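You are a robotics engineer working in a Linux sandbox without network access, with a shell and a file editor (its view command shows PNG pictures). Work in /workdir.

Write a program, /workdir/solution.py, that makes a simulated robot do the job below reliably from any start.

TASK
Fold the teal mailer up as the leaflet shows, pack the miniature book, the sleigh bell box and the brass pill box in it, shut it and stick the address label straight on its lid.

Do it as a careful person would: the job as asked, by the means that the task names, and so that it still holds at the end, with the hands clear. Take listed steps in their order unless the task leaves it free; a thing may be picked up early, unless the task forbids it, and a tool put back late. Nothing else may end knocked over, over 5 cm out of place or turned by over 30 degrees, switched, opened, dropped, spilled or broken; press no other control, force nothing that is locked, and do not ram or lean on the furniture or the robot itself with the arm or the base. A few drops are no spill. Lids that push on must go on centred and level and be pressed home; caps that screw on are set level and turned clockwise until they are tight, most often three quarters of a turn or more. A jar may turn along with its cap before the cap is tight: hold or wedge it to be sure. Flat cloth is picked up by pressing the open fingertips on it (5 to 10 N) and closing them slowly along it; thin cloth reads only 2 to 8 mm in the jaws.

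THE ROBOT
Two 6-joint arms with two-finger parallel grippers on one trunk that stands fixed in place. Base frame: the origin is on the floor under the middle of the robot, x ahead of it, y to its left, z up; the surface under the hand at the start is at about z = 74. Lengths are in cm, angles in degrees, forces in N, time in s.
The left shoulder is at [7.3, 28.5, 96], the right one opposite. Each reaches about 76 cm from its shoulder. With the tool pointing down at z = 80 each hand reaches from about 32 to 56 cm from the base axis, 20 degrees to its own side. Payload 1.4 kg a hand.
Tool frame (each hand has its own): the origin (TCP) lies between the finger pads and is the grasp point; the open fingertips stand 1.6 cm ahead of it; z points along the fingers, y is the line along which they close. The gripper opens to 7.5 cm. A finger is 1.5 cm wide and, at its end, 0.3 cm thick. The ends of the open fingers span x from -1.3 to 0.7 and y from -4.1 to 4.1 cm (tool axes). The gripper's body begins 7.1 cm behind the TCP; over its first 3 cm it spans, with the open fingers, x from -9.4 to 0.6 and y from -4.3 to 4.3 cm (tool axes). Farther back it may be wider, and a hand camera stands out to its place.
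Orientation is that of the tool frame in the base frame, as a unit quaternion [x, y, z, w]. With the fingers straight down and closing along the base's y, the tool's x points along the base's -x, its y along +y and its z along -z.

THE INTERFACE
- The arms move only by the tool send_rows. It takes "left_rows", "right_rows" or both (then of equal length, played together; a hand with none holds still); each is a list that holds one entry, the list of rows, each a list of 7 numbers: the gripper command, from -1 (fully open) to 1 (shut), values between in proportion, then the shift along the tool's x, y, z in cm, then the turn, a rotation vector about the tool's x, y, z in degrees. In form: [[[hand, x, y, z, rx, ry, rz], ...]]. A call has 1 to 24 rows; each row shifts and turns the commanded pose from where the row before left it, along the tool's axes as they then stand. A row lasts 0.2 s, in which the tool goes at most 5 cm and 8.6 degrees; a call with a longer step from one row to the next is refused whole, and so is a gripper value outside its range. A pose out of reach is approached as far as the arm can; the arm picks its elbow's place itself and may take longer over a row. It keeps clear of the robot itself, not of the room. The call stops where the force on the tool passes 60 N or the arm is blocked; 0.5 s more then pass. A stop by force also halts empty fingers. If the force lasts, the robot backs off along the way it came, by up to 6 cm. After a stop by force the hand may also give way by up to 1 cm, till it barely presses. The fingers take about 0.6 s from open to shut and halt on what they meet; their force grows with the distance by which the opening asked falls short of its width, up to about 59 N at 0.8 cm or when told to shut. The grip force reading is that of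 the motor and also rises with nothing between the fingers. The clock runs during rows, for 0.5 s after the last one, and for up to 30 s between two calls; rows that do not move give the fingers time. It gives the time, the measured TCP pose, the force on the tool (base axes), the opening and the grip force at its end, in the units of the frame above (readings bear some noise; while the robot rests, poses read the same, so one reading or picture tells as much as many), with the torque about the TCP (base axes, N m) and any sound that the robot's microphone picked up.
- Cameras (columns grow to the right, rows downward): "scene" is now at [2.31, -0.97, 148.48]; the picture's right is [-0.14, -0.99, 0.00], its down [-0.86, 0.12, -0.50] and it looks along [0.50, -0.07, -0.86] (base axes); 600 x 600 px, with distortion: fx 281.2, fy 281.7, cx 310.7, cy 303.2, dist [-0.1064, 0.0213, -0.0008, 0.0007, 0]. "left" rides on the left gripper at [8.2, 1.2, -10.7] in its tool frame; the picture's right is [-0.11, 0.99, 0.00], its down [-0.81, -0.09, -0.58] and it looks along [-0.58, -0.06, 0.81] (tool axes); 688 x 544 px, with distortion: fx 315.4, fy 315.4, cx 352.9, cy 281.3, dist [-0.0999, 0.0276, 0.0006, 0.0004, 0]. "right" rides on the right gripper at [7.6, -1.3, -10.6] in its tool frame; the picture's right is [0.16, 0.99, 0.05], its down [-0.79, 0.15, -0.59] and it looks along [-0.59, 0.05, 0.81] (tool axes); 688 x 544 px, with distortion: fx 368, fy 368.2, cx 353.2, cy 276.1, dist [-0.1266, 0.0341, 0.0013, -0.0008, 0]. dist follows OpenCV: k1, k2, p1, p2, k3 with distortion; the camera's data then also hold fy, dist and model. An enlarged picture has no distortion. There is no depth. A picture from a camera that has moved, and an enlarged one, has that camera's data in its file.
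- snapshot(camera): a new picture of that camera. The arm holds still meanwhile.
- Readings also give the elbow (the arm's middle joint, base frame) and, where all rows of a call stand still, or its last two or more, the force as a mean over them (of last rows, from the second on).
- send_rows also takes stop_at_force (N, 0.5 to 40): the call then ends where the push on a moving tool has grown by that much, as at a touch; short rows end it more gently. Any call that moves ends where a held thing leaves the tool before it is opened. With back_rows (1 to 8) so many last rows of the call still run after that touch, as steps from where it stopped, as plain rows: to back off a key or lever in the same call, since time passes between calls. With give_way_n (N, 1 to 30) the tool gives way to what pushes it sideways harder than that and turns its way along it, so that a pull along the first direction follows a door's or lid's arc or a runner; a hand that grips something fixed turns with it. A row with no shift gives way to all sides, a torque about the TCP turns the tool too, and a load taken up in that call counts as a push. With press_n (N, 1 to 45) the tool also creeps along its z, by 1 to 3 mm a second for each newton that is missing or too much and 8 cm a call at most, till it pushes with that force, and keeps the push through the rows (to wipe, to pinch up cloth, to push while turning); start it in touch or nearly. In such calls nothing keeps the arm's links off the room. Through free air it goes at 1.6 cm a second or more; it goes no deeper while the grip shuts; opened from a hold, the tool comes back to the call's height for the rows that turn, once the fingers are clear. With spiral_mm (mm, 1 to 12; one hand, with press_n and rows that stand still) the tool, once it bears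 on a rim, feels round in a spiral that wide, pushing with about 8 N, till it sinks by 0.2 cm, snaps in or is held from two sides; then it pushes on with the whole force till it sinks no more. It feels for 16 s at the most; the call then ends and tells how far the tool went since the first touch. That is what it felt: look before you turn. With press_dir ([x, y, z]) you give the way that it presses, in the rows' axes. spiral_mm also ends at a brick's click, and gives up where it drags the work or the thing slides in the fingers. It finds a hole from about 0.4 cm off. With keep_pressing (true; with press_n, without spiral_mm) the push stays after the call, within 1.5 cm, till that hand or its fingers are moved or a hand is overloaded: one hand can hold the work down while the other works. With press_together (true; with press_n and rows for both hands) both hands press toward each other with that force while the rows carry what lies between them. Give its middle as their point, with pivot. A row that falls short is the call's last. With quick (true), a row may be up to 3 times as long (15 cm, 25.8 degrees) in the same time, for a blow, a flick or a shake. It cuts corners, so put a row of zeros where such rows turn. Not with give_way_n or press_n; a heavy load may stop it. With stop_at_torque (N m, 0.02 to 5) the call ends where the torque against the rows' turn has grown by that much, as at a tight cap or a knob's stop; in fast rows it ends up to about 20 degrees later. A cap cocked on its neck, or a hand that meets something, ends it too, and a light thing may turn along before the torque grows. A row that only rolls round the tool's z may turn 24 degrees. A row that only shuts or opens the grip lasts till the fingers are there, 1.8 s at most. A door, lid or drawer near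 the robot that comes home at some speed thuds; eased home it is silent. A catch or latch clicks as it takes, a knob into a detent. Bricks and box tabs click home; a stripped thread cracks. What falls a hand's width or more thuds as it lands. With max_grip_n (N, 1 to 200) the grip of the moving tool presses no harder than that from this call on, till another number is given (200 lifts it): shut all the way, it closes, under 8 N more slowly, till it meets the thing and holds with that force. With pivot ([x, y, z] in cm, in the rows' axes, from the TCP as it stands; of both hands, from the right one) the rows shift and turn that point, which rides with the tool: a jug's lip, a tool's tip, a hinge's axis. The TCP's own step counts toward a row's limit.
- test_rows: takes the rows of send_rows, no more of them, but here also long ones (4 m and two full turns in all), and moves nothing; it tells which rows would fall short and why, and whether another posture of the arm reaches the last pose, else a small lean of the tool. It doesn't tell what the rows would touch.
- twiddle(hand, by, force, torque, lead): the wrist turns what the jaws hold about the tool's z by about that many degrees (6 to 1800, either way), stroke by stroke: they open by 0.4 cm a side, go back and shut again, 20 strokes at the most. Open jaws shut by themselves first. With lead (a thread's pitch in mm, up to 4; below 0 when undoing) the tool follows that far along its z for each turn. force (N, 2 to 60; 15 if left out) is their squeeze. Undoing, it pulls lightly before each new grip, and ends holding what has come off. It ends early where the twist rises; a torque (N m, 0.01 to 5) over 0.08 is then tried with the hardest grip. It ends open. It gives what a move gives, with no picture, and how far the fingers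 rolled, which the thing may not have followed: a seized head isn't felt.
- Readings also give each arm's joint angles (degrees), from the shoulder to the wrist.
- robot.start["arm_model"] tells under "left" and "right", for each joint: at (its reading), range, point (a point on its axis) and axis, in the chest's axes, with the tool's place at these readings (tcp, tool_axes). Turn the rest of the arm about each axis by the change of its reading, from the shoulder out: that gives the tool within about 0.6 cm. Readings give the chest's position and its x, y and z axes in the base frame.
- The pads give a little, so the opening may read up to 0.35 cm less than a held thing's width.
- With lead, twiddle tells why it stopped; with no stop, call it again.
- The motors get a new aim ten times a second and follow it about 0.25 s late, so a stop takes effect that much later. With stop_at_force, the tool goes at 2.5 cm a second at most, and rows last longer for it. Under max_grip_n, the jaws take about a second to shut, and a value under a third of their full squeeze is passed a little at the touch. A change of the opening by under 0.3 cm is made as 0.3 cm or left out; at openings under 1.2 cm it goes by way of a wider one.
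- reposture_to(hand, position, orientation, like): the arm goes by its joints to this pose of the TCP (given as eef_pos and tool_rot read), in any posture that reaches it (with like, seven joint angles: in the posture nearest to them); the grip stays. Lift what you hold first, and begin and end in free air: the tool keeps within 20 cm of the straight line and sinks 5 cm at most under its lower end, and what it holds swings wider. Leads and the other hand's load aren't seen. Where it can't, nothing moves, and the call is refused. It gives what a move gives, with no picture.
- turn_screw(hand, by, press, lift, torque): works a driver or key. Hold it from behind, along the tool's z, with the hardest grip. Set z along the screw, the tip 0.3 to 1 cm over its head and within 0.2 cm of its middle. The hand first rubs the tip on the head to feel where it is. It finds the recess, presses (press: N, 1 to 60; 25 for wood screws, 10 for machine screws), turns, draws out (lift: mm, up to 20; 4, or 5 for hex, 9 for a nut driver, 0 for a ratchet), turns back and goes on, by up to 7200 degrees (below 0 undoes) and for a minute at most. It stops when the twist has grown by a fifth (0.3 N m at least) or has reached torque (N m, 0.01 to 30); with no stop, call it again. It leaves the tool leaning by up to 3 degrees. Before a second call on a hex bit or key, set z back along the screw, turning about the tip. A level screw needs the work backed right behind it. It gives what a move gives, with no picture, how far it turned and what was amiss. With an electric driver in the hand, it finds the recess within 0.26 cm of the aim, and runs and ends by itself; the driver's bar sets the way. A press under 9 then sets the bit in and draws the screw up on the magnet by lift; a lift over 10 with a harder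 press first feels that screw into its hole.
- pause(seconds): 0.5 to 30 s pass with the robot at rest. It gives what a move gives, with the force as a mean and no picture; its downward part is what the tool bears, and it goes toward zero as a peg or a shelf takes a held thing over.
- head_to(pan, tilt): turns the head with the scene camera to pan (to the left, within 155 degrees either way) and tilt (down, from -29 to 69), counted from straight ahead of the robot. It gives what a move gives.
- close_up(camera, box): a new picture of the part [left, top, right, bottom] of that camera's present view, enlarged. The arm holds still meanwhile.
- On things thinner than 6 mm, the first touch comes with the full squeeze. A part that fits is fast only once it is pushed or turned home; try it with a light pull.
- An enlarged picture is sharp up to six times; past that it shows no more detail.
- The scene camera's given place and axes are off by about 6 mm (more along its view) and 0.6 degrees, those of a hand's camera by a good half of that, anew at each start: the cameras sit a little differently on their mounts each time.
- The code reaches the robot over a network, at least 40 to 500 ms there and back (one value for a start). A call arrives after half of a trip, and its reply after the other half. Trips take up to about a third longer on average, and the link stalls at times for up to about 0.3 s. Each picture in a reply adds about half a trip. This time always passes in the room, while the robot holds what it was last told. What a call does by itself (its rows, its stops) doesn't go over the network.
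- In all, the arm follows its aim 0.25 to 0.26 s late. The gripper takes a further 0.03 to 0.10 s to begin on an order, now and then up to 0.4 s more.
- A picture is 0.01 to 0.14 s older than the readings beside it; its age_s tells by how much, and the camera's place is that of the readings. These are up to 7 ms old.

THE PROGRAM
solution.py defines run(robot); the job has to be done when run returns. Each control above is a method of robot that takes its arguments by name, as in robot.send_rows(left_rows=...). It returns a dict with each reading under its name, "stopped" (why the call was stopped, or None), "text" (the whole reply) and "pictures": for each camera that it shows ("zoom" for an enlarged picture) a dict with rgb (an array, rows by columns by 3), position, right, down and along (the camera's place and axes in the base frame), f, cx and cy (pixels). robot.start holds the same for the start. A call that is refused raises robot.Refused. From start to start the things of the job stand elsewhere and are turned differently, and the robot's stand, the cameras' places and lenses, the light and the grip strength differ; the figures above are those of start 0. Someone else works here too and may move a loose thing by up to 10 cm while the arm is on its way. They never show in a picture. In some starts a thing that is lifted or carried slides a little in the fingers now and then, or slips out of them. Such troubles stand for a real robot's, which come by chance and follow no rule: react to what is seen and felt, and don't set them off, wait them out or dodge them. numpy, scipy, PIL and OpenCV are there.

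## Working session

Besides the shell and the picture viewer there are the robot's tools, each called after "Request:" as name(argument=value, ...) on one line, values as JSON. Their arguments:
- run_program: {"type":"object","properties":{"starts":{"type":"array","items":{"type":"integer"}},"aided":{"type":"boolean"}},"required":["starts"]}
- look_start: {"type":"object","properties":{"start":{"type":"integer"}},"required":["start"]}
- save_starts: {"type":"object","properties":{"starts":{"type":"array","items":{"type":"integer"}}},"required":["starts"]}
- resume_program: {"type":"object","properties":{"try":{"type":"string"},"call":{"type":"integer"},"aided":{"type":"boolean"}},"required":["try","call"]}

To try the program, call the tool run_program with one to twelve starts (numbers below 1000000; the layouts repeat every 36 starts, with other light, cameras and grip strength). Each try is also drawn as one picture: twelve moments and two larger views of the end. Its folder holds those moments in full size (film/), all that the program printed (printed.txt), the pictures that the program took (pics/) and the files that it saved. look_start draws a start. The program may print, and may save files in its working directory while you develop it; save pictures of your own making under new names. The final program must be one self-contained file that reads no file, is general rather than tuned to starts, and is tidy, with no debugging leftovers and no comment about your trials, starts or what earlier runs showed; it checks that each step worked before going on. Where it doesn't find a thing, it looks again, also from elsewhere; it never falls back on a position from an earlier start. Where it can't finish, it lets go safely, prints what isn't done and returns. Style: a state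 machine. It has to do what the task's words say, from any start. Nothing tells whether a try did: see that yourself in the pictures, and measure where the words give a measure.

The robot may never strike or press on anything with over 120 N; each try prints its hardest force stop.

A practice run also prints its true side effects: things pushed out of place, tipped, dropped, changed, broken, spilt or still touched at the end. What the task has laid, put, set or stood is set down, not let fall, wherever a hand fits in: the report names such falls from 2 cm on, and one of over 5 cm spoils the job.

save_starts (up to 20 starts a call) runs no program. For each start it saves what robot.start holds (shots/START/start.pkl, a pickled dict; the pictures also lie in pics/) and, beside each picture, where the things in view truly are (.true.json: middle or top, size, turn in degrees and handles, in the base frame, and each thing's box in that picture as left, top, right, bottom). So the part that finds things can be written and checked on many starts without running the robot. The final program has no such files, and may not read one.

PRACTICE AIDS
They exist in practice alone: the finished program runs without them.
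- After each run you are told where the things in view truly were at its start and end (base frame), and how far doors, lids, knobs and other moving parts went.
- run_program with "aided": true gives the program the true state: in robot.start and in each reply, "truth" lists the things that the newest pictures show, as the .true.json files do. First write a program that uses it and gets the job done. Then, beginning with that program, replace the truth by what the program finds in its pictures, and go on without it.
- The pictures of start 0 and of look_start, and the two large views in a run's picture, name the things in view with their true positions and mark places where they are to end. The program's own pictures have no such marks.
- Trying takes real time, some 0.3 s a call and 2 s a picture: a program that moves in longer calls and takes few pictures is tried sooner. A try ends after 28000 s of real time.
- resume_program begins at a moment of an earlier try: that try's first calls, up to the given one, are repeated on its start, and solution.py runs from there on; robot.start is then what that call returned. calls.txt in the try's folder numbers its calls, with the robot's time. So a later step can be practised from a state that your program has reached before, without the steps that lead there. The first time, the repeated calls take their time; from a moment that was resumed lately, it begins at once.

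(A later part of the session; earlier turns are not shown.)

```bash
cd /workdir && sed -n 1560,1950p /tmp/f.py
```

```text
        creases = [*walls, *((wall + " ear", s) for wall in walls)]

        def spots(angles, along):
            places = folded(dict(zip(creases, angles)))
            x, y = np.array([12.42, 11.76]) + along * np.array([2.48, -1.36])
            return [apply(places[ear], (s * x, way * y, CARD / 2)) for ear, way in zip(creases[2:], (-1, 1))]

        def on(angles, force=0.0, lift=0.0, shift=0.0):
            near, far = spots(angles, along)
            R = turn(np.cross(Y, unit(far - near)), math.degrees(1)) @ sided(s, 45, 0, 0)
            point = (near + far) / 2 + (shift, 0, lift - 0.025 * force)
            return self.station(point, R, np.linalg.norm(far - near) - 0.25, -force * Z, FLANK)

        start, goal = np.array([self.mailer.angles[name] for name in creases]), np.array([88.0, 88.0, 91.0, 91.0])
        along = next((t for t in np.arange(0.3, 1, 0.02) if np.linalg.norm(np.subtract(*spots(start, t))) < 7.6), 1.0)
        force, shift = 17.0, 0.0
        self.swing({arm: on(start, lift=7)})
        self.rig.move({arm: [on(start, lift=1.0)]})
        self.rig.move({arm: [on(start + share * (goal - start), share * force) for share in np.linspace(0, 1, 9)]}, 2)
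        for tolerance in (3, 4, 5, 7):
            self.look(dict.fromkeys(walls, (50, 100)), arms=self.arms.values())
            lack = 88 - np.array([self.mailer.angles[wall] for wall in walls])
            if apart(place, self.mailer.T)[0] > 1.6 or np.abs(lack).max() > 15:
                break
            if np.abs(lack).max() < tolerance:
                return
            goal[:2], force = np.minimum(goal[:2] + 0.7 * lack, 95), min(force + 1.2 * lack.mean(), 26)
            shift += (inv(place) @ (on(goal, force).pose - arm.pose()))[0, 3]
            self.rig.move({arm: [on(goal, force, shift=shift)] * 5}, 2)
        raise Trouble("the front and back walls do not stand upright")

    def roll_side(self, s):
        """Stands a side wall up and rolls its inner half over the ears, while the other hand holds the mailer."""
        arm, holder, self.rig.clicks = self.arms[s], self.arms[-s], 0

        def rolling(angle, lean, gap=9.0):
            top, radius = min(angle - 12, 90), np.interp(angle, (62, 85, 102, 135, 150), (3.6, 2.4, 2.0, 3.0, 4.2))
            roll = Crease(("inner", s), {("outer", s): 89, ("top", s): top}, -0.3)
            push = 13 / (radius + 0.3) * roll.out(angle - top + 90) * [angle < 90, 1, 1] - (gap < 1) * 2.0 * s * X
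            point, R = roll.at(angle - top, radius, -0.15), sided(s, lean, -25)
            opening = min(OPEN, (HALF_LONG + CARD / 2 + gap - s * point[0]) / math.cos(math.radians(lean)))
            return self.station(point, R, opening, push, fingertip(R, -s * X, opening))

        def gathering(angle, force=0.0):
            crease, R = Crease(("outer", s), {}, -0.3), sided(s, np.interp(angle, (40, 89), (45, 18)), -25)
            push = force * crease.out(angle + 90)
            return self.station(crease.at(angle, 5.0, -0.2), R, OPEN, push, fingertip(R, s * X, OPEN))

        def pinching(opening, lean, down=0.0):
            R, push = sided(s, -lean, -25), 0.1 * lean * s * X - down * Z
            return self.station((10.1 * s, -0.3, 1.1), R, opening, push, fingertip(R, s * X, max(opening, 1.1)))

        start = self.mailer.angles["outer", s]
        if self.curl(s) > 70:
            self.swing({arm: raised(backed(gathering(start - 20), 4), 4)})
            self.work(arm, [gathering(start - 20), gathering(start - 5)], 6)
            self.work(arm, [gathering(angle, 2.5) for angle in np.linspace(start + 5, 89, 4)], 3)
        else:
            self.swing({arm: self.behind_flap(s, start - 15, 13)})
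            self.work(arm, [self.behind_flap(s, angle, force=force)
                            for angle, force in np.linspace((start - 10, 0), (108, 1.2), 6)], 4)
            self.work(arm, [rolling(62, 20)], 1.5)
            self.work(arm, [rolling(75, 24), rolling(85, 27), rolling(85, 27, 0)], 3)
        for _ in range(3):
            place = self.mailer.T
            self.mailer.angles.update({("top", s): 70, ("inner", s): 20})
            self.look({("outer", s): (60, 92)}, 2.5)
            if apart(place, self.mailer.T)[0] < 0.35:
                break
            braced = Station(pose(p=0.4 * (place - self.mailer.T)[:3, 3]) @ holder.aim, None, holder.push)
            self.rig.move({arm: [rolling(85, 27, 0)], holder: [braced]}, 2)
        self.work(arm, [rolling(102, 24, 0), rolling(118, 15, 0), rolling(135, 6, 0.1)], 2)
        self.work(arm, [rolling(150, 1, 0.2), *[pinching(3.6, 2, 2.5)] * 3], 2)
        rocking = [pinching(0.0, lean, 1) for lean in np.repeat([2, -5, 2], [6, 2, 4])]
        for force in (22, 36, 60):
            self.rig.move({arm: rocking}, 1, max_grip_n=force)
            if arm.opening < 1.15:
                break
        if not 0.6 < arm.opening < 1.15:
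            raise Trouble("a side wall does not roll over")
        self.mailer.angles.update({"front": 89, "back": 90, ("outer", s): 90, ("top", s): 90, ("inner", s): 90,
                                   ("front ear", s): 90, ("back ear", s): 90})
        self.rig.move({arm: [pinching(1.5, 2)] * 4})
        return self.seat_tabs(s)

    def seat_tabs(self, s):
        """The fingers hold a rolled wall's tabs over their slots without clamping it; the palm clicks them home."""
        arm = self.arms[s]

        def palming(lift, opening, force=0.0):
            point = EAR_X * s, -3.3, 6.7 + lift - 0.02 * force
            return self.station(point, sided(s, 0, -46), opening, -force * Z, PALM)

        for opening, load in ((0.88, 0), (0.88, 7), (0.95, 0), (0.8, 12), (0.8, 0), (0.95, 4), (1.02, 0), (0.7, 7)):
            self.rig.move({arm: [palming(0.8, arm.grip), *[palming(0.8, 1.5)] * 3]}, 2, PALM)
            self.rig.move({arm: [palming(0.8 * (load == 0), gap, load) for gap in [1.5] + [opening] * 5]}, 2, PALM)
            self.rig.move({arm: [palming(0, opening, 27)] * 4}, 2, PALM)
            if self.rig.clicks >= 2:
                self.seated.add(s)
                break
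        leaving = [palming(0, opening, 3), *[palming(0, 2.5, 3)] * 4, palming(2, 4), palming(8, 4)]
        self.rig.move({arm: leaving}, 5, PALM, max_grip_n=200)
        self.withdraw(s, -s)
        self.look_at_side(s)
        return s in self.seated or self.mailer.angles["outer", s] > 82 and self.curl(s) > 170

    def first_side(self):
        if 1 in self.seated:
            return True
        self.look({(ear, s): (70, 120) for ear in ("front ear", "back ear") for s in (-1, 1)})
        self.look({"front": (40, 100), "back": (40, 100)})
        self.press_ears(-1)
        return self.roll_side(1)

    def second_side(self):
        if -1 in self.seated:
            return True
        self.pin(self.rig.right, (5.5, -0.5), sided(1, 10, -23))
        return self.roll_side(-1)

    def on_front(self, s, opening=0.0, height=3.4, tip=0.0, down=0.0):
        """A hand's station astride the front wall, with the box tipped toward that hand's side."""
        angle, tipped = min(self.mailer.angles["front"], 90), about(20 * s * X, s * Y, tip)
        R = tipped[:3, :3] @ turn(X, 90 - angle) @ sided(s, 20, 0, 180)
        return self.station(apply(tipped, Crease("front", {}, -1.8 * s).at(angle, height)), R, opening, -down * Z)

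    def grip_front(self, s):
        arm = self.arms[s]
        self.swing({arm: self.on_front(s, 4.5, 11)})
        self.rig.move({arm: [self.on_front(s, 4.5)]}, 6)
        if not 0.1 < self.shut(arm, [self.on_front(s)], 22) < 0.8:
            raise Trouble("the fingers miss the front wall")

    def release_front(self, s):
        away = [self.on_front(s), *[self.on_front(s, 4.0)] * 5, self.on_front(s, 4.0, 11)]
        self.rig.move({self.arms[s]: away}, max_grip_n=200)
        self.withdraw(s)

    def slide_box(self, span, room):
        """Takes the box by its front wall and slides it, facing the robot, to where it has room."""
        goal = self.work_place(40.5, span, room)
        if not self.lies_at(goal, 1.2):
            self.grip_front(1)
            self.mailer.T = goal
            self.rig.move({self.rig.right: [self.on_front(1)] * 4}, 5)
            self.release_front(1)
            self.look()
        return self.lies_at(goal, 2)


# ---- Packing ---------------------------------------------------------------------------------------------------------

# Spots in the tool frame: the middle of the camera's view, and where the pads hold a thing.
IN_VIEW = np.array([2.0, 0.0, 8.0])
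PADS = TIP - 0.8 * Z


class Packing(Folding):
    """Packs the things in a row: the pill box in the middle, the others on either side of it."""

    pill_radius = 2.3

    def spot(self, thing):
        """Where the head sees a thing's top, in the box or on the table."""
        top = pose(p=(0, 0, thing.high + 0.5))
        for pan, tilt, middle in ((0, 62, -30), (-15, 55, -35), (0, 62, 10)):
            found = (find_thing(self.overview(), thing, self.mailer.T @ top, 10, 0.15)
                     or find_thing(self.rig.picture(), thing, pose(p=(44, middle, self.table)) @ top, 34, 0.25))
            if found:
                return found[0]
            self.turn_head(pan, tilt)
        raise Trouble(f"the {thing.name} is not to be seen")

    def inspect(self, thing, top):
        """A thing's pose and width as the right hand's camera sees it from above."""
        arm = self.rig.right
        obstacles, sight = self.obstacles(arm), unit(IN_VIEW - arm.camera_at)
        for _ in range(3):
            views = [arm.within_reach(top @ tip_at(0, turn(Z, heading) @ hand((20, 0)), IN_VIEW), IN_VIEW, 10, 60)
                     for heading in (0, 180, 30, 210, -30, 150, 60, 240, -60, 120, 90, -90)]
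            view = max(views, key=lambda T: min(arm.room(T, obstacles), 3) - round(10 * T[2, :3] @ sight, 1))
            self.swing({arm: Station(view, OPEN)})
            self.rig.wait()
            found = find_thing(self.rig.picture(arm), thing, top, 15, 0.08)
            if not found:
                break
            if apart(top, found[0])[0] < 3:
                return found
            top = found[0]
        raise Trouble(f"the {thing.name} does not show in the hand's camera")

    def pick(self, thing, top):
        """Grips a thing across its width and lifts it; gives the lean of the hand that holds it."""
        arm, row = self.rig.right, None
        if thing is PILL_BOX:
            row = self.mailer.T[:3, 1] if self.boxed(top) else (self.spot(BOOK) - self.spot(BELL_BOX))[:3, 3]
        top, width = self.inspect(thing, top)
        if thing is PILL_BOX:
            top, width = pose(pointing(Z, row) @ DOWN, top[:3, 3]), 1.57 * width
        obstacles = self.obstacles(arm)

        def grasp(heading, lean, tilt, lift=0.0):
            R = top[:3, :3] @ turn(Z, heading) @ turn(X, tilt) @ hand((-lean, 0))
            return tip_at((*top[:2, 3], self.table + 1.4 + lift), R, PADS)

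        def merit(option):
            room = min(2.5, *(arm.room(grasp(*option, lift), obstacles) for lift in (0, 4)))
            return room + 0.01 * option[1] - 0.08 * abs(option[2]) - 0.001 * apart(arm.aim, grasp(*option))[1]

        option = max(product((0, 180), (28, 20, 10, 0, -10), (0, -5, 5, -10, 10)), key=merit)
        at = partial(grasp, *option)
        self.swing({arm: Station(at(4), min(width + 1.6, OPEN))})
        self.rig.move({arm: [at(1), Station(at(-0.2), None, -1.5 * Z)]}, 3)
        lift = (arm.pose() - at(0))[2, 3]
        for height in np.arange(lift, 1.2 + 0.4 * (lift < 1), 0.3):
            if self.shut(arm, [at(height), Station(at(height + 0.1), 0.0)], 10) < width + 0.05 + 0.1 * self.attempt:
                break
            # The tray's rim is in the jaws too, so the next grip is a little higher.
            self.rig.move({arm: [Station(arm.aim, min(width + 1.6, OPEN))] * 4})
        self.rig.move({arm: [at(4)]}, 4)
        if not 3.3 < arm.opening < width + 1:
            raise Trouble(f"the {thing.name} is not in the fingers")
        return option[1]

    def stow(self, thing, side, lean):
        """Carries the held thing into the box and sets it on the floor, in the middle or to one side."""
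        arm, width = self.rig.right, self.rig.right.opening + 0.1
        depth, back = (0.9, 35) if side else (-1.6, 26)
        droop = 0.55 * thing.long * abs(math.sin(math.radians(back - lean)))
        if not side:
            self.pill_radius = width / 2

        def at(out, lift, tilt=14, opening=None, force=0.0, nearer=0.0):
            height = CARD + 0.9 + 0.04 * tilt * abs(side) + lift
            point = side * (self.pill_radius + width / 2 + out), depth - nearer, height
            return self.station(point, turn(Y, -side * tilt) @ sided(1, 0, -back), opening, -force * Z, PADS)

        if not self.boxed(arm.aim):
            beside = self.station((17, -1, 5.5 + droop), sided(1, 0, -back), spot=PADS)
            self.swing({arm: beside}, 10)
            self.rig.move({arm: [raised(beside, 4)]})
        self.rig.move({arm: [at(0.6, HIGH + 1.5 + droop, nearer=1.0)]})
        if arm.opening < 3:
            raise Trouble(f"the {thing.name} slipped from the fingers")
        self.rig.move({arm: [at(0.6, 4 + droop), at(0.6, 1 + droop), at(0.6, 0, force=2), at(0, 0, 8, force=1.5)]}, 3)
        self.rig.move({arm: [at(0, 0, 8, width + 0.6)] * 4 + [at(0, 2.5, 8), at(-0.5, HIGH + 1.5, 8, nearer=0.5),
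                             at(-0.5, HIGH + 4, 8, nearer=depth + 3)]}, 4, max_grip_n=200)

    def boxed(self, T, across=9.0, depth=6.0):
        return (np.abs(apply(inv(self.mailer.T), T[:3, 3])[:2]) < (across, depth)).all()

    def pack(self, thing, side):
        """Packs a thing unless it lies in its place already; tells whether it does so afterwards."""
        limits = (7, 4.5) if self.attempt > 2 else (5.9, 2) if side else (1.2, 3.4)
        self.look()
        top = self.spot(thing)
        if not self.boxed(top, *limits):
            self.stow(thing, side, self.pick(thing, top))
            self.withdraw(1)
            self.look()
            top = self.spot(thing)
        return self.boxed(top, *limits)


# ---- Shutting the lid ------------------------------------------------------------------------------------------------

class Closing(Packing):
    """Folds the lid's wings and tuck flap and shuts the lid with all three inside."""

    def pin_wall(self, s):
        """Holds the box down by the top of a side wall, clear of the lid's wing."""
        if self.arms[s].push[2] >= 0:
            self.pin(self.arms[s], (9.3 * s, -2, HIGH + CARD), sided(s, 35, -19, 61))

    def fold_wing(self, s):
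        """Bends a wing of the upright lid square in a grip, then pushes it on until it will stay so."""
        arm, wing = self.arms[s], ("wing", s)

        def facing(first, azimuth):
            return turn(Z, -s * azimuth) @ sided(s, np.interp(azimuth, (25, 65), (first, 55)), 0, 180)

        def merit(first):
            stations = [backed(self.station(crease.at(angle, 2.6), facing(first, angle)), distance)
                        for angle in (5, 20, 35) for distance in (0, 4)]
            return min(2.5, *(arm.room(station.pose, fixtures) for station in stations)) + 0.02 * first

        def gripping(angle, opening=0.0):
            return self.station(crease.at(angle, 2.6), facing(lean, angle), opening)

        def on(angle, gap=0.0, force=0.0):
            R = facing(lean, np.interp(angle, (50, 160), (20, 70)))
            return self.station(crease.at(angle, 4.4, -0.5 - gap), R, 0.0, force * crease.out(angle + 90))

        self.look({"lid": (-20, 50), wing: (-20, 130)})
        if self.mailer.angles[wing] > 90:
            return True
        crease, fixtures = Crease(wing, self.mailer.angles, 17.9), Boxes(self.fixtures.values())
        lean = max((55, 50, 45, 40), key=merit)
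        self.pin_wall(-s)
        if self.mailer.angles[wing] < 40:
            self.swing({arm: backed(gripping(5, 3.0), 7)})
            self.work(arm, [gripping(5, 3.0)], 6)
            if self.shut(arm, [gripping(5)], 30) < 0.1:
                raise Trouble("the fingers miss the lid's wing")
            self.work(arm, [gripping(angle) for angle in range(15, 96, 10)], 5)
            self.work(arm, [gripping(70), gripping(60, 2.5), gripping(60, 2.5), backed(gripping(60, 2.5), 6)], 6)
        else:
            self.swing({arm: backed(on(35, 1), 4)})
        self.work(arm, [backed(on(35, 1), 4), on(35, 1), on(50)], 8)
        self.work(arm, [on(angle, force=np.interp(angle, (60, 160), (0.5, 2.5)))
                        for angle in np.linspace(65, 165, 7)], 4)
        self.rig.wait(3)
        self.work(arm, [on(angle) for angle in (140, 110, 80)] + [backed(on(70), 6)], 7)
        self.mailer.angles[wing] = 95
        self.withdraw(s, -s)
        self.look({"lid": (-20, 50), wing: (0, 130)})
        return self.mailer.angles[wing] > 86

    def fold_tuck(self):
        """Grips the tuck flap of the upright lid and bends it forward."""
        arm = self.rig.right

        def gripping(lid, tuck, opening=0.0):
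            place = folded({**self.mailer.angles, "lid": lid, "tuck": tuck})["tuck"]
            return self.station(apply(place, (3.0, TUCK_Y + 2.8, CARD / 2)),
                                place[:3, :3] @ pointing(turn(Z, -15) @ Y, -X), opening)

        self.look({"tuck": (-10, 110)})
        lid, tuck = self.mailer.angles["lid"], self.mailer.angles["tuck"] + 10
        if tuck > 50:
            return True
        self.pin_wall(-1)
        self.swing({arm: backed(gripping(lid, tuck, OPEN), 6)})
        self.work(arm, [gripping(lid, tuck, OPEN)], 6)
        if self.shut(arm, [gripping(lid, tuck)], 35) < 0.1:
            raise Trouble("the fingers miss the tuck flap")
        self.work(arm, [gripping(lid - 0.13 * angle, angle) for angle in np.linspace(tuck + 10, 95, 9)], 5)
        self.rig.wait(2)
        loosed = gripping(lid, 55, 3.0)
        self.work(arm, [gripping(lid - 7, 75), gripping(lid, 55), loosed, loosed, backed(loosed, 7)], 6)
        self.mailer.angles["tuck"] = 52
        self.withdraw(1)
        self.look({"tuck": (-10, 110)})
        return self.mailer.angles["tuck"] > 35

    def lower_lid(self):
        """Pulls the lid forward from behind, so that it rests part way down."""
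        arm, crease = self.rig.right, Crease("lid", self.mailer.angles, np.clip(self.mailer.T[1, 3] - 4, -6, 2))

        def on(angle, force=0.0):
            push = force * crease.out(angle + 90)
            return self.station(crease.at(angle, 9.6, -0.15), sided(1, 28, -8), 0.0, push, TIP_CORNER * [1, 0, 1])

        start = self.mailer.angles["lid"] - 8
        self.pin_wall(-1)
        self.swing({arm: raised(on(start), 6)})
        self.work(arm, [on(start)], 6)
        self.work(arm, [on(angle, 2.5) for angle in np.linspace(start + 12, 68, 6)], 3)
        self.work(arm, [on(50), on(35), raised(on(30), 6)], 6)
        self.mailer.angles["lid"] = 35
        self.withdraw(1)
        self.look({"lid": (0, 38)})
        return self.mailer.angles["lid"] > 22

    def close_lid(self):
        """Curls the tuck flap under, leads it down behind the front wall and presses the lid shut."""
        arm = self.rig.right

        def astride(lid, tuck, force=0.0):
            """One fingertip on the tuck flap, the other just over the lid."""
            places = folded({**self.mailer.angles, "lid": lid, "tuck": tuck})
            rear = apply(places["lid"], (-4.5, TUCK_Y - 2.2, -0.3))
            front = apply(places["tuck"], (-4.5, TUCK_Y + 3.6, 0))
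            slope = math.degrees(math.atan2(rear[2] - front[2], rear[1] - front[1]))
            R, opening = turn(X, max(slope, 0)) @ sided(1, 28, 0, 180), np.linalg.norm(rear - front)
            push = force * places["tuck"][:3, :3] @ (0, 0.4, 1)
            return self.station(front, R, opening, push, fingertip(R, -Y, opening))

        def pressing(lid, lean, opening, force):
            R = turn(X, lean) @ sided(1, 28, 0, 180)
            point = apply(folded({**self.mailer.angles, "lid": lid})["lid"], (-4.5, TUCK_Y - 2.2, 0))
            return self.station(point, R, opening, -force * Z, fingertip(R, Y, opening))

        lid, tuck = self.mailer.angles["lid"], self.mailer.angles["tuck"]
        self.pin_wall(-1)
        self.swing({arm: raised(astride(lid, tuck), 5)})
        self.work(arm, [raised(astride(lid, tuck), 1)], 5)
        self.work(arm, [astride(lid, tuck), astride(52, tuck + 5, 1.3)], 3)
        curling = [(53, angle, force) for angle, force in np.linspace((tuck + 15, 2.2), (112, 4), 5)]
        entering = [(55, 113, 3.8), (62, 113, 3.5), (68, 111, 3), (71, 108, 2.5),
                    (72, 108, 2), (74, 106, 1.5), (76, 105, 1)]
```

```bash
cd /workdir && sed -n 1950,2231p /tmp/f.py
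```

```text
                    (72, 108, 2), (74, 106, 1.5), (76, 105, 1)]
        inside = astride(68, 109).pose[2, 3]
        self.steer(arm, [astride(*step) for step in curling + entering], 2, inside)
        if arm.pose()[2, 3] > inside + 1.2 + 0.3 * self.attempt:
            self.work(arm, [astride(53, 108, 2), astride(48, 65), raised(astride(48, 60), 5)], 3)
            self.mailer.angles.update({"lid": 36, "tuck": 62})
            self.withdraw(1)
            self.look()
            return False
        shutting = [(74, 42, 4.0, 3), (77, 30, 4.5, 3.5), (82, 15, 5, 4), (90, 8, 5, 5)]
        self.steer(arm, [pressing(*step) for step in shutting], 1.5)
        self.work(arm, [pressing(93, 8, 5, 9)], 2)
        holder, outward = self.rig.left, -self.mailer.T[:3, 0]
        shifts = Z, 1.5 * Z + 3 * outward, 4 * Z + 6 * outward
        self.rig.move({holder: [pose(p=shift) @ holder.aim for shift in shifts]}, 4)
        self.rig.wait(2)
        self.rig.move({arm: [raised(pressing(90, 8, 5, 0), 6)]}, 5)
        self.mailer.angles.update({"lid": 90, "tuck": 90, ("wing", 1): 92, ("wing", -1): 92})
        self.withdraw(-1)
        return self.is_shut()

    def is_shut(self):
        """Sights along the top of the box from its side: no teal may show above the walls."""
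        arm = self.rig.right
        self.swing({arm: self.station((13.5, -2, 5), sided(1, 45, 0, 180), OPEN)})
        self.rig.wait()
        picture = self.rig.picture(arm)
        spots = apply(self.mailer.T, block((WING_X,), np.linspace(-4, 0, 9), (HIGH + CARD + 0.9,)))
        teal = sample(teal_of(picture), picture.project(spots)[None])[..., 1] > 0.22
        self.withdraw(1)
        if teal.mean() > 0.3:
            self.mailer.angles["tuck"] = 60
        self.look({"lid": (20, 62)} if teal.mean() > 0.3 else {})
        return teal.mean() <= 0.3


# ---- Labelling -------------------------------------------------------------------------------------------------------

ON_LID = pose(p=(0, 0.35, HIGH + CARD))


def shade(picture, label, rows):
    """The brightness of the feeder's top along some rows of the label's frame."""
    return np.median(sample(picture.rgb, picture.project(apply(label, block(range(-4, 5), rows, (0,))))[None]))


class Labelling(Closing):
    """Peels the label off its feeder by a front corner, lays it on the lid and presses it down."""

    corner, pinch, nip = 3.3, np.eye(3), (-1.9, 0.5)

    def on_label(self, frame, y, z, opening=0.0, push=(0, 0, 0)):
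        """The left hand's station with its lower fingertip in line with the label's corner."""
        spot = fingertip(self.pinch, -Z - Y, opening)
        return Station(frame @ tip_at((self.corner, y, z), self.pinch, spot), opening, frame[:3, :3] @ push)

    def over_label(self, frame, opening, lift, force=0.0):
        """The left hand's station, stood upright, with its far fingertip over the label's middle strip."""
        R = turn(X, math.degrees(math.acos(abs(self.pinch[2, 1]))) - 98) @ self.pinch
        return Station(frame @ tip_at((self.corner, 1.2, lift), R, fingertip(R, Y, opening)), opening, -force * Z)

    def peeled(self, angle):
        """The frame of the label's pinched side once it is bent up by an angle."""
        side = np.sign(self.corner)
        return self.label @ about(side * LABEL_X / 3 * X, -side * Y, angle)

    def plan_pinch(self, places):
        """Chooses how to pinch the label, and the first of the box's places at which the arm can lay it so."""
        arm, obstacles = self.rig.left, Boxes(self.fixtures.values())

        def merit(option):
            k, side, bend, skew = option
            self.corner, self.pinch = 3.3 * side, turn(X, -bend) @ pointing(turn(Z, skew) @ -Y, side * X)
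            stations = [self.on_label(self.label, -5, 1, OPEN), self.on_label(self.label, -2, 8),
                        self.on_label(self.peeled(30), -2, 1),
                        self.on_label(places[k] @ ON_LID, 0.5, 8), self.on_label(places[k] @ ON_LID, -2, 0.5),
                        self.over_label(places[k] @ ON_LID, 3.0, 2.0)]
            room = min(1.6, *(arm.room(station.pose, obstacles) for station in stations))
            return room - 0.15 * k - 0.02 * bend - 0.02 * abs(skew)

        best = max(product(range(len(places)), (1, -1), (50, 60, 70, 77), (0, -15, 15, -30, 30)), key=merit)
        merit(best)
        return places[best[0]]

    def face_label(self):
        """Turns the shut box, if need be, so that the left arm can bring the label onto it."""
        self.look()
        if not self.find_label(self.rig.picture()):
            self.turn_head(*((15, 58), (0, 62))[self.attempt % 2])
            return False
        others = [self.best_place(pose(turn(Z, yaw), (42, 6, self.table)), []) for yaw in (-90, -103, -116, -129)]
        place = self.plan_pinch([self.mailer.T, *others])
        if place is self.mailer.T:
            return True
        self.drag(place, [[(s * 10.5, 0, 5, 90 - 90 * s) for s in (-1, 1)]], squeeze=7)
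        return apart(self.mailer.T, place)[1] < 6

    def scoop_label(self):
        """Bends the label's overhanging strip up with the lower finger and shuts the fingers on it."""
        arm, at = self.rig.left, partial(self.on_label, self.label)
        sine, cosine = np.abs(self.pinch[1:, 1])
        depth, hinge = min(1.5, OPEN * cosine - 0.6), np.array([-LABEL_Y / 3, 0])
        under = [hinge + polar(2 * LABEL_Y / 3, 180 - angle) + (depth * cosine / sine + 0.45, -depth)
                 for angle in (0, 15, 25, 36)]
        nip = hinge + (0.7 + 0.2 * self.attempt) * np.array([-cosine, sine])
        self.swing({arm: at(-5.2, 2.5, OPEN)})
        self.rig.move({arm: [at(y, z, OPEN) for y, z in [(-5.2, -0.3), (-4.7, -depth), *under]]}, 3)
        nipping = [at(*nip + (-0.1, 0.05), 1.5)] * 3 + [at(*nip, 0, 1.5 * self.pinch[:, 2])] * 5
        self.rig.move({arm: nipping}, 2, max_grip_n=200)

    def peel_label(self):
        """Pinches the label and lifts it until the pull gives way; the hand's camera checks the bare feeder."""
        arm = self.rig.left
        if self.label_on_lid() is not None:
            return True
        if not self.find_label(self.rig.picture()):
            return False
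        obstacles = self.obstacles(arm)
        views = [arm.within_reach(tip_at(self.label[:3, 3] + [1, 2, 6], turn(Z, heading) @ hand((-11, 4))), TIP, 6, 50)
                 for heading in (-70, -40, -100, 0, 90)]
        self.swing({arm: Station(max(views, key=lambda T: min(arm.room(T, obstacles), 3)), OPEN)})
        self.rig.wait()
        before = self.rig.picture(arm)
        label, _ = match_label(before, self.label, 3, 0.2, range(-20, 21, 2))
        label, match = match_label(before, label, 0.5, 0.07, np.arange(-1.5, 1.6, 0.5))
        if match < 0.25:
            raise Trouble("the label does not show in the hand's camera")
        self.label, at = label, partial(self.on_label, label)
        self.plan_pinch([self.mailer.T])
        self.scoop_label()
        self.nip = y, z = apply(inv(label) @ arm.pose(), TIP)[1:]
        for angle, force in ((6, 2), (12, 3), (18, 4), (24, 5), (30, 6), (30, 8)):
            self.rig.move({arm: [self.on_label(self.peeled(angle), y, z, 0, force * Z)] * 2}, 2)
            if force > 3 and arm.pushing()[2] < 0.45 * force:
                break
        else:
            raise Trouble("the label does not come off its feeder")
        self.rig.move({arm: [self.on_label(self.peeled(angle), y, z + 3), at(y - 0.5, 9)]}, 5)
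        after = self.rig.picture(arm)
        was, now = (shade(picture, label, (0, 2, 4)) for picture in (before, after))
        bare = shade(after, label, (6, 7, 8))
        if now > max(0.7 * was, 1.7 * bare):
            raise Trouble("the label is still on its feeder")
        return True

    def lay_label(self):
        """Sets the hanging label's far edge on the lid, lowers the rest and spreads the fingers to free its corner."""
        arm, (y, z) = self.rig.left, self.nip
        if self.label_on_lid() is not None:
            return True
        at, holding = (partial(station, self.mailer.T @ ON_LID) for station in (self.on_label, self.over_label))

        def sloped(angle, lift=0.0):
            back, up = polar(4 * LABEL_Y / 3, angle)
            return at(y + 4 * LABEL_Y / 3 - back, z + up + lift)

        slope = math.degrees(math.acos(abs(self.pinch[2, 1])))
        self.rig.move({arm: [sloped(slope, 5)]}, 10)
        self.rig.move({arm: [sloped(slope, 1)]}, 5)
        self.rig.move({arm: [sloped(angle) for angle in np.linspace(slope, 0, 6)]}, 2)
        self.rig.move({arm: [at(y, z + 0.2, 1.5), holding(3.0, 0.7), *[holding(3.0, -0.3, 8)] * 3]}, 3)
        self.rig.move({arm: [holding(opening, -0.3, 8) for opening in (*np.linspace(3.0, OPEN, 12), OPEN, OPEN)]}, 3)
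        self.rig.move({arm: [holding(OPEN, 0.5), holding(OPEN, 5)]}, 4)
        self.withdraw(-1)
        return self.label_on_lid() is not None

    def label_on_lid(self):
        """The label's pose on the lid as the head sees it, or None."""
        self.look(slide=3)
        picture = self.overview()
        label, match = match_sketch(picture, teal_of(picture)[..., 1] < 0.15, [(1.0, LABEL)], self.mailer.T @ ON_LID,
                                    3.5, 0.1, range(-12, 13))
        return label if match > 0.35 else None

    def press_label(self):
        """Presses the label down spot by spot; tells whether it lies straight and the lid is still shut."""
        arm, label = self.rig.right, self.label_on_lid()
        if label is None:
            return False
        stations = []
        for spot in apply(label, block((-3.3, 0, 3.3), (3.1, 0, -3.1), (0,))):
            up, down = (tip_at(spot + lift * Z, hand((-15, -10))) for lift in (1.5, -0.3))
            stations += [Station(up, 0.0), *[Station(down, 0.0, -4 * Z)] * 3, Station(up, 0.0)]
        self.swing({arm: raised(stations[0], 4)})
        self.rig.move({arm: stations + [raised(stations[-1], 4)]}, 4)
        self.withdraw(1)
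        label = self.label_on_lid()
        return label is not None and apart(self.mailer.T, label)[1] < 6 and self.is_shut()


# ---- The state machine -----------------------------------------------------------------------------------------------

# A state's action, which tells whether its check passed, and the state to go back to if not (None: itself).
State = namedtuple("State", "action fallback", defaults=(None,))
ATTEMPTS = 6


class Job(Labelling):
    """The state machine: each state that passes its check leads to the next one."""

    def __init__(self, robot):
        super().__init__(robot)
        self.troubles = Trouble, robot.Refused, ValueError, cv2.error

    def states(self):
        return {
            "find the blank": State(self.find_blank),
            "survey the table": State(self.survey),
            "calibrate the left arm": State(partial(self.calibrate, -1)),
            "calibrate the right arm": State(partial(self.calibrate, 1)),
            "lay the blank ready": State(self.place_blank),
            "lift the lid's wing": State(self.lift_wing, "lay the blank ready"),
            "crease the front wall": State(self.crease_front, "lay the blank ready"),
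            "raise the front wall": State(self.raise_front, "lay the blank ready"),
            "raise the back wall": State(self.raise_back, "lay the blank ready"),
            "fold the right ears in": State(partial(self.fold_ears, 1)),
            "fold the left ears in": State(partial(self.fold_ears, -1)),
            "make room for the right side": State(partial(self.slide_box, (-3, 10), ROOM_FOR_FLAP)),
            "bend the right side up": State(partial(self.raise_flap, 1), "fold the right ears in"),
            "roll the right side over": State(self.first_side, "fold the left ears in"),
            "set the left ears again": State(partial(self.fold_ears, -1)),
            "make room for the left side": State(partial(self.slide_box, (-10, 3), flipped(ROOM_FOR_FLAP))),
            "bend the left side up": State(partial(self.raise_flap, -1), "set the left ears again"),
            "roll the left side over": State(self.second_side, "make room for the left side"),
            "make room for packing": State(partial(self.slide_box, (-7, 4), ROOM_FOR_PACKING + ROOM_FOR_LID)),
            "pack the pill box": State(partial(self.pack, PILL_BOX, 0)),
            "pack the sleigh bell box": State(partial(self.pack, BELL_BOX, -1)),
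            "pack the book": State(partial(self.pack, BOOK, 1)),
            "make room for the lid": State(partial(self.slide_box, (-8, 5), ROOM_FOR_LID)),
            "fold the right wing": State(partial(self.fold_wing, 1)),
            "fold the left wing": State(partial(self.fold_wing, -1)),
            "fold the tuck flap": State(self.fold_tuck),
            "lower the lid": State(self.lower_lid),
            "shut the lid": State(self.close_lid),
            "turn the box to the label": State(self.face_label),
            "peel the label": State(self.peel_label),
            "lay the label on the lid": State(self.lay_label, "peel the label"),
            "press the label down straight": State(self.press_label),
        }

    def let_go(self):
        """Sets down what a hand carries, frees both hands and takes them to rest."""
        for arm in sorted(self.arms.values(), key=lambda arm: -arm.push[2]):
            T, opening = arm.pose(), min(arm.opening + 1.5, OPEN) if 0.02 < arm.opening - arm.grip else None
            if arm.grip == 0 and arm.opening > 3:
                T = pose(p=(self.table + 0.8 - apply(T, TIP)[2]) * Z) @ T
                with suppress(*self.troubles):
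                    self.rig.move({arm: [T]}, 3, stop_at_force=12)
                T = arm.pose()
            with suppress(*self.troubles):
                if T[2, 3] < self.table + 24:
                    clear = pose(p=2 * Z - 6 * T[:3, 2]) @ T
                    self.rig.move({arm: [T, *[Station(T, opening)] * 3, clear]}, 4, max_grip_n=200)
            for _ in range(2):
                with suppress(*self.troubles):
                    self.rest(arm)
                    break
                with suppress(*self.troubles):
                    self.rig.move({arm: [pose(p=2 * Z - 8 * arm.side * Y) @ arm.pose()]}, 5, stop_at_force=15)

    def run(self):
        states = self.states()
        names, failures = list(states), dict.fromkeys(states, 0)
        name = names[0]
        while name:
            self.attempt = min(failures[name], 3)
            try:
                passed = states[name].action()
            except self.troubles as trouble:
                print(f"Trouble trying to {name}: {trouble}")
                self.let_go()
                passed = False
            failures[name] += not passed
            if failures[name] >= ATTEMPTS:
                self.let_go()
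                print("Not done: " + ", ".join(names[names.index(name):]))
                return
            name = [*names, None][names.index(name) + 1] if passed else states[name].fallback or name


def run(robot):
    Job(robot).run()
```

Request:
run_program(starts=[138,115,133,119,111,114,123,137,143,108,121,128])

```text
start 138: the program ran to its end; ended at 2280 s after 979 calls; force stops 0; side effects: none; picture: runs/120_start138/film.png
truly, at the start (base frame, cm): teal mailer middle [46.1, 16.1, 74.9], turned -76.0 degrees; miniature book middle [51.2, -30.6, 76.2], turned -57.0 degrees; teal mailer inside top [46.4, 16.2, 75.1], turned -76.0 degrees; sleigh bell box middle [42.7, -18.9, 76.4], turned -75.0 degrees; brass pill box middle [46.9, -25.6, 76.2], turned 125.0 degrees; address label middle [32.1, 45.2, 82.3], turned -84.0 degrees; label feeder middle [35.8, 45.5, 78.5], turned -84.0 degrees; teal mailer left inner wall middle [41.2, 35.4, 74.9], turned to 0.0 degrees (shut 90.0, open 0.0); teal mailer left wall top middle [42.0, 32.0, 74.9], turned to 0.0 degrees (shut 90.0, open 0.0); teal mailer left front ear middle [34.5, 25.6, 74.9], turned to -0.0 degrees (shut 90.0, open 0.0); teal mailer left outer wall middle [42.9, 28.7, 74.9], turned to -0.0 degrees (shut 90.0, open 0.0); mailing carton front flap middle [59.1, 50.0, 84.5], turned to 6.0 degrees (shut -90.0, open 60.0); order tray middle [46.4, -25.3, 75.4], turned 30.0 degrees; teal mailer left back ear middle [51.8, 30.0, 74.9], turned to 0.0 degrees (shut 90.0, open 0.0); mailing carton right flap middle [63.6, 40.3, 84.1], turned to 5.0 degrees (shut -90.0, open 60.0); teal mailer front wall middle [37.3, 13.9, 74.9], turned to 0.0 degrees (shut 90.0,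 open 0.0)
truly, at the end (base frame, cm): teal mailer middle [42.2, 6.1, 74.9], turned -86.0 degrees; address label middle [42.1, 6.4, 81.2], turned -84.0 degrees; label feeder middle [35.8, 45.5, 78.5], turned -84.0 degrees; mailing carton front flap middle [59.1, 50.0, 84.5], turned to 6.0 degrees (shut -90.0, open 60.0); order tray middle [46.5, -25.8, 75.4], turned 29.0 degrees; teal mailer left wall top middle [41.5, 15.6, 81.2], turned to 89.3 degrees (shut 90.0, open 0.0); mailing carton right flap middle [63.6, 40.3, 84.1], turned to 5.0 degrees (shut -90.0, open 60.0); teal mailer left front ear middle [38.2, 15.3, 78.0], turned to 89.8 degrees (shut 90.0, open 0.0); teal mailer left outer wall middle [41.4, 15.9, 78.1], turned to 89.6 degrees (shut 90.0, open 0.0); teal mailer left inner wall middle [41.5, 15.2, 78.1], turned to 90.0 degrees (shut 90.0, open 0.0); teal mailer left lid wing middle [41.6, 14.8, 78.7], turned to 89.3 degrees (shut 90.0, open 0.0)
truly, parts that move: teal mailer left inner wall turns from 90 (shut) to 0 (open) degrees: 0 at the start, 0 to 118.7 on the way, 90 at the end; teal mailer left wall top turns from 90 (shut) to 0 (open) degrees: 0 at the start, -0.1 to 90.8 on the way, 89.3 at the end; teal mailer left front ear turns from 90 (shut) to 0 (open) degrees: -0 at the start, -8.7 to 163.7 on the way, 89.8 at the end; teal mailer left outer wall turns from 90 (shut) to 0 (open) degrees: -0 at the start, -3.7 to 90.5 on the way, 89.6 at the end; mailing carton front flap turns from -90 (shut) to 60 (open) degrees: 6 at the start, 6 to 6 on the way, 6 at the end; teal mailer left back ear turns from 90 (shut) to 0 (open) degrees: 0 at the start, -3.3 to 156.4 on the way, 89.5 at the end; mailing carton right flap turns from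 -90 (shut) to 60 (open) degrees: 5 at the start, 5 to 5 on the way, 5 at the end; teal mailer front wall turns from 90 (shut) to 0 (open) degrees: 0 at the start, 0 to 139 on the way, 89.4 at the end

start 115: the program ran to its end; ended at 1241 s after 626 calls; force stops 0; side effects: none; picture: runs/120_start115/film.png
truly, at the start (base frame, cm): teal mailer middle [28.2, -2.6, 73.2], turned -85.0 degrees; miniature book middle [37.7, -40.1, 74.4], turned -6.0 degrees; teal mailer inside top [28.6, -2.5, 73.3], turned -85.0 degrees; sleigh bell box middle [51.1, -35.2, 74.7], turned -110.0 degrees; brass pill box middle [44.8, -34.2, 74.5], turned 94.0 degrees; address label middle [25.7, 36.3, 80.5], turned -50.0 degrees; teal mailer front wall middle [19.2, -3.4, 73.2], turned to 0.0 degrees (shut 90.0, open 0.0); teal mailer left outer wall middle [27.0, 10.4, 73.2], turned to -0.0 degrees (shut 90.0, open 0.0); teal mailer back wall middle [37.2, -1.8, 73.2], turned to -0.0 degrees (shut 90.0, open 0.0); teal mailer left front ear middle [18.2, 8.7, 73.2], turned to -0.0 degrees (shut 90.0, open 0.0); teal mailer left back ear middle [36.0, 10.3, 73.2], turned to 0.0 degrees (shut 90.0, open 0.0); teal mailer left wall top middle [26.7, 13.9, 73.2], turned to 0.0 degrees (shut 90.0, open 0.0); teal mailer left inner wall middle [26.4, 17.3, 73.2], turned to 0.0 degrees (shut 90.0, open 0.0); teal mailer right outer wall middle [29.3, -15.5, 73.2], turned to -0.0 degrees (shut 90.0, open 0.0); teal mailer right front ear middle [20.4, -15.4, 73.2], turned to -0.0 degrees (shut 90.0, open 0.0); teal mailer right back ear middle [38.1, -13.8, 73.2], turned to 0.0 degrees (shut 90.0, open 0.0)
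truly, at the end (base frame, cm): teal mailer middle [42.6, 5.2, 73.2], turned -98.0 degrees; address label middle [43.1, 5.1, 79.4], turned -98.0 degrees; label feeder middle [28.6, 38.7, 76.8], turned -50.0 degrees; mailing carton right flap middle [46.3, 38.8, 82.3], turned to 5.0 degrees (shut -90.0, open 60.0); mailing carton front flap middle [55.9, 43.7, 82.8], turned to 6.0 degrees (shut -90.0, open 60.0); order tray middle [44.9, -37.0, 73.7], turned -82.0 degrees; mailing carton back flap middle [53.5, 31.0, 82.8], turned to 4.0 degrees (shut -90.0, open 60.0); mailing carton middle [54.7, 37.3, 76.1], turned 169.0 degrees; mailing carton left flap middle [63.1, 35.7, 82.3], turned to 7.0 degrees (shut -90.0, open 60.0); teal mailer left wall top middle [44.0, 14.6, 79.5], turned to 91.3 degrees (shut 90.0, open 0.0); teal mailer left front ear middle [40.7, 15.0, 76.2], turned to 90.0 degrees (shut 90.0, open 0.0); teal mailer left outer wall middle [44.0, 14.9, 76.3], turned to 89.6 degrees (shut 90.0, open 0.0); teal mailer left inner wall middle [43.9, 14.2, 76.3], turned to 88.1 degrees (shut 90.0, open 0.0)
truly, parts that move: teal mailer front wall turns from 90 (shut) to 0 (open) degrees: 0 at the start, 0 to 135.5 on the way, 89.4 at the end; teal mailer left outer wall turns from 90 (shut) to 0 (open) degrees: -0 at the start, -2.3 to 90.4 on the way, 89.6 at the end; teal mailer back wall turns from 90 (shut) to 0 (open) degrees: -0 at the start, -0 to 91.2 on the way, 90.8 at the end; teal mailer left front ear turns from 90 (shut) to 0 (open) degrees: -0 at the start, -2.2 to 162.4 on the way, 90 at the end; teal mailer left back ear turns from 90 (shut) to 0 (open) degrees: 0 at the start, -3.1 to 165.6 on the way, 89.5 at the end; teal mailer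 left wall top turns from 90 (shut) to 0 (open) degrees: 0 at the start, -0.1 to 98.9 on the way, 91.3 at the end; teal mailer left inner wall turns from 90 (shut) to 0 (open) degrees: 0 at the start, 0 to 108.2 on the way, 88.1 at the end; teal mailer right outer wall turns from 90 (shut) to 0 (open) degrees: -0 at the start, -0.8 to 90.5 on the way, 89.6 at the end

start 133: the program ran to its end; ended at 1473 s after 637 calls; force stops 0; side effects: order label is still touched; picture: runs/120_start133/film.png
truly, at the start (base frame, cm): teal mailer middle [30.0, 2.3, 73.3], turned -87.0 degrees; miniature book middle [40.6, -25.5, 74.6], turned 84.0 degrees; teal mailer inside top [30.4, 2.3, 73.5], turned -87.0 degrees; sleigh bell box middle [42.9, -41.4, 74.7], turned -164.0 degrees; brass pill box middle [39.9, -33.8, 74.6], turned 57.0 degrees; address label middle [25.4, 41.8, 80.7], turned -66.0 degrees; teal mailer right inner wall middle [31.0, -17.6, 73.3], turned to 0.0 degrees (shut 90.0, open 0.0); teal mailer right wall top middle [30.9, -14.1, 73.3], turned to 0.0 degrees (shut 90.0, open 0.0); teal mailer right outer wall middle [30.7, -10.7, 73.3], turned to -0.0 degrees (shut 90.0, open 0.0); teal mailer right back ear middle [39.5, -9.3, 73.3], turned to 0.0 degrees (shut 90.0, open 0.0); order tray middle [41.4, -33.1, 73.8], turned -166.0 degrees; teal mailer front wall middle [21.0, 1.9, 73.3], turned to 0.0 degrees (shut 90.0, open 0.0); teal mailer right front ear middle [21.7, -10.2, 73.3], turned to -0.0 degrees (shut 90.0, open 0.0); teal mailer left outer wall middle [29.3, 15.3, 73.3], turned to -0.0 degrees (shut 90.0, open 0.0); teal mailer left front ear middle [20.5, 14.0, 73.3], turned to -0.0 degrees (shut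 90.0, open 0.0); teal mailer left wall top middle [29.2, 18.8, 73.3], turned to 0.0 degrees (shut 90.0, open 0.0)
truly, at the end (base frame, cm): teal mailer middle [41.7, 6.2, 73.3], turned -89.0 degrees; address label middle [28.2, 44.1, 95.7], turned -5.0 degrees; label feeder middle [28.8, 43.3, 76.9], turned -66.0 degrees; mailing carton right flap middle [45.6, 35.1, 82.5], turned to 4.5 degrees (shut -90.0, open 60.0); mailing carton front flap middle [52.9, 42.9, 82.9], turned to 6.0 degrees (shut -90.0, open 60.0); order tray middle [42.3, -33.1, 73.8], turned -167.0 degrees; mailing carton back flap middle [55.0, 30.1, 82.9], turned to 4.0 degrees (shut -90.0, open 60.0); mailing carton middle [53.9, 36.5, 76.3], turned -171.0 degrees; teal mailer left wall top middle [41.5, 15.7, 79.6], turned to 89.1 degrees (shut 90.0, open 0.0); mailing carton left flap middle [62.4, 37.9, 82.5], turned to 7.0 degrees (shut -90.0, open 60.0); teal mailer left front ear middle [38.2, 15.6, 76.4], turned to 89.9 degrees (shut 90.0, open 0.0); teal mailer left outer wall middle [41.5, 16.0, 76.5], turned to 89.6 degrees (shut 90.0, open 0.0); teal mailer left inner wall middle [41.5, 15.3, 76.5], turned to 90.2 degrees (shut 90.0, open 0.0); teal mailer left lid wing middle [41.6, 14.7, 77.1], turned to 95.1 degrees (shut 90.0, open 0.0)
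truly, parts that move: teal mailer right inner wall turns from 90 (shut) to 0 (open) degrees: 0 at the start, 0 to 115.9 on the way, 89.8 at the end; teal mailer right wall top turns from 90 (shut) to 0 (open) degrees: 0 at the start, 0 to 90.8 on the way, 89.6 at the end; teal mailer right outer wall turns from 90 (shut) to 0 (open) degrees: -0 at the start, -0.3 to 90.6 on the way, 89.6 at the end; teal mailer right back ear turns from 90 (shut) to 0 (open) degrees: 0 at the start, -4.8 to 157.5 on the way, 89.5 at the end; teal mailer front wall turns from 90 (shut) to 0 (open) degrees: 0 at the start, 0 to 135.1 on the way, 89.4 at the end; teal mailer right front ear turns from 90 (shut) to 0 (open) degrees: -0 at the start, -1.6 to 163.5 on the way, 89.9 at the end; teal mailer left outer wall turns from 90 (shut) to 0 (open) degrees: -0 at the start, -2.4 to 90.5 on the way, 89.6 at the end; teal mailer left front ear turns from 90 (shut) to 0 (open) degrees: -0 at the start, -1.6 to 168.6 on the way, 89.9 at the end
Trouble trying to peel the label: the label does not come off its feeder
Trouble trying to peel the label: the label does not show in the hand's camera
Trouble trying to peel the label: the label does not show in the hand's camera
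Trouble trying to peel the label: the label does not show in the hand's camera
Trouble trying to peel the label: the label does not show in the hand's camera
Trouble trying to peel the label: the label does not show in the hand's camera
Not done: peel the label, lay the label on the lid, press the label down straight

start 119: the program ran to its end; ended at 1288 s after 634 calls; force stops 0; side effects: none; picture: runs/120_start119/film.png
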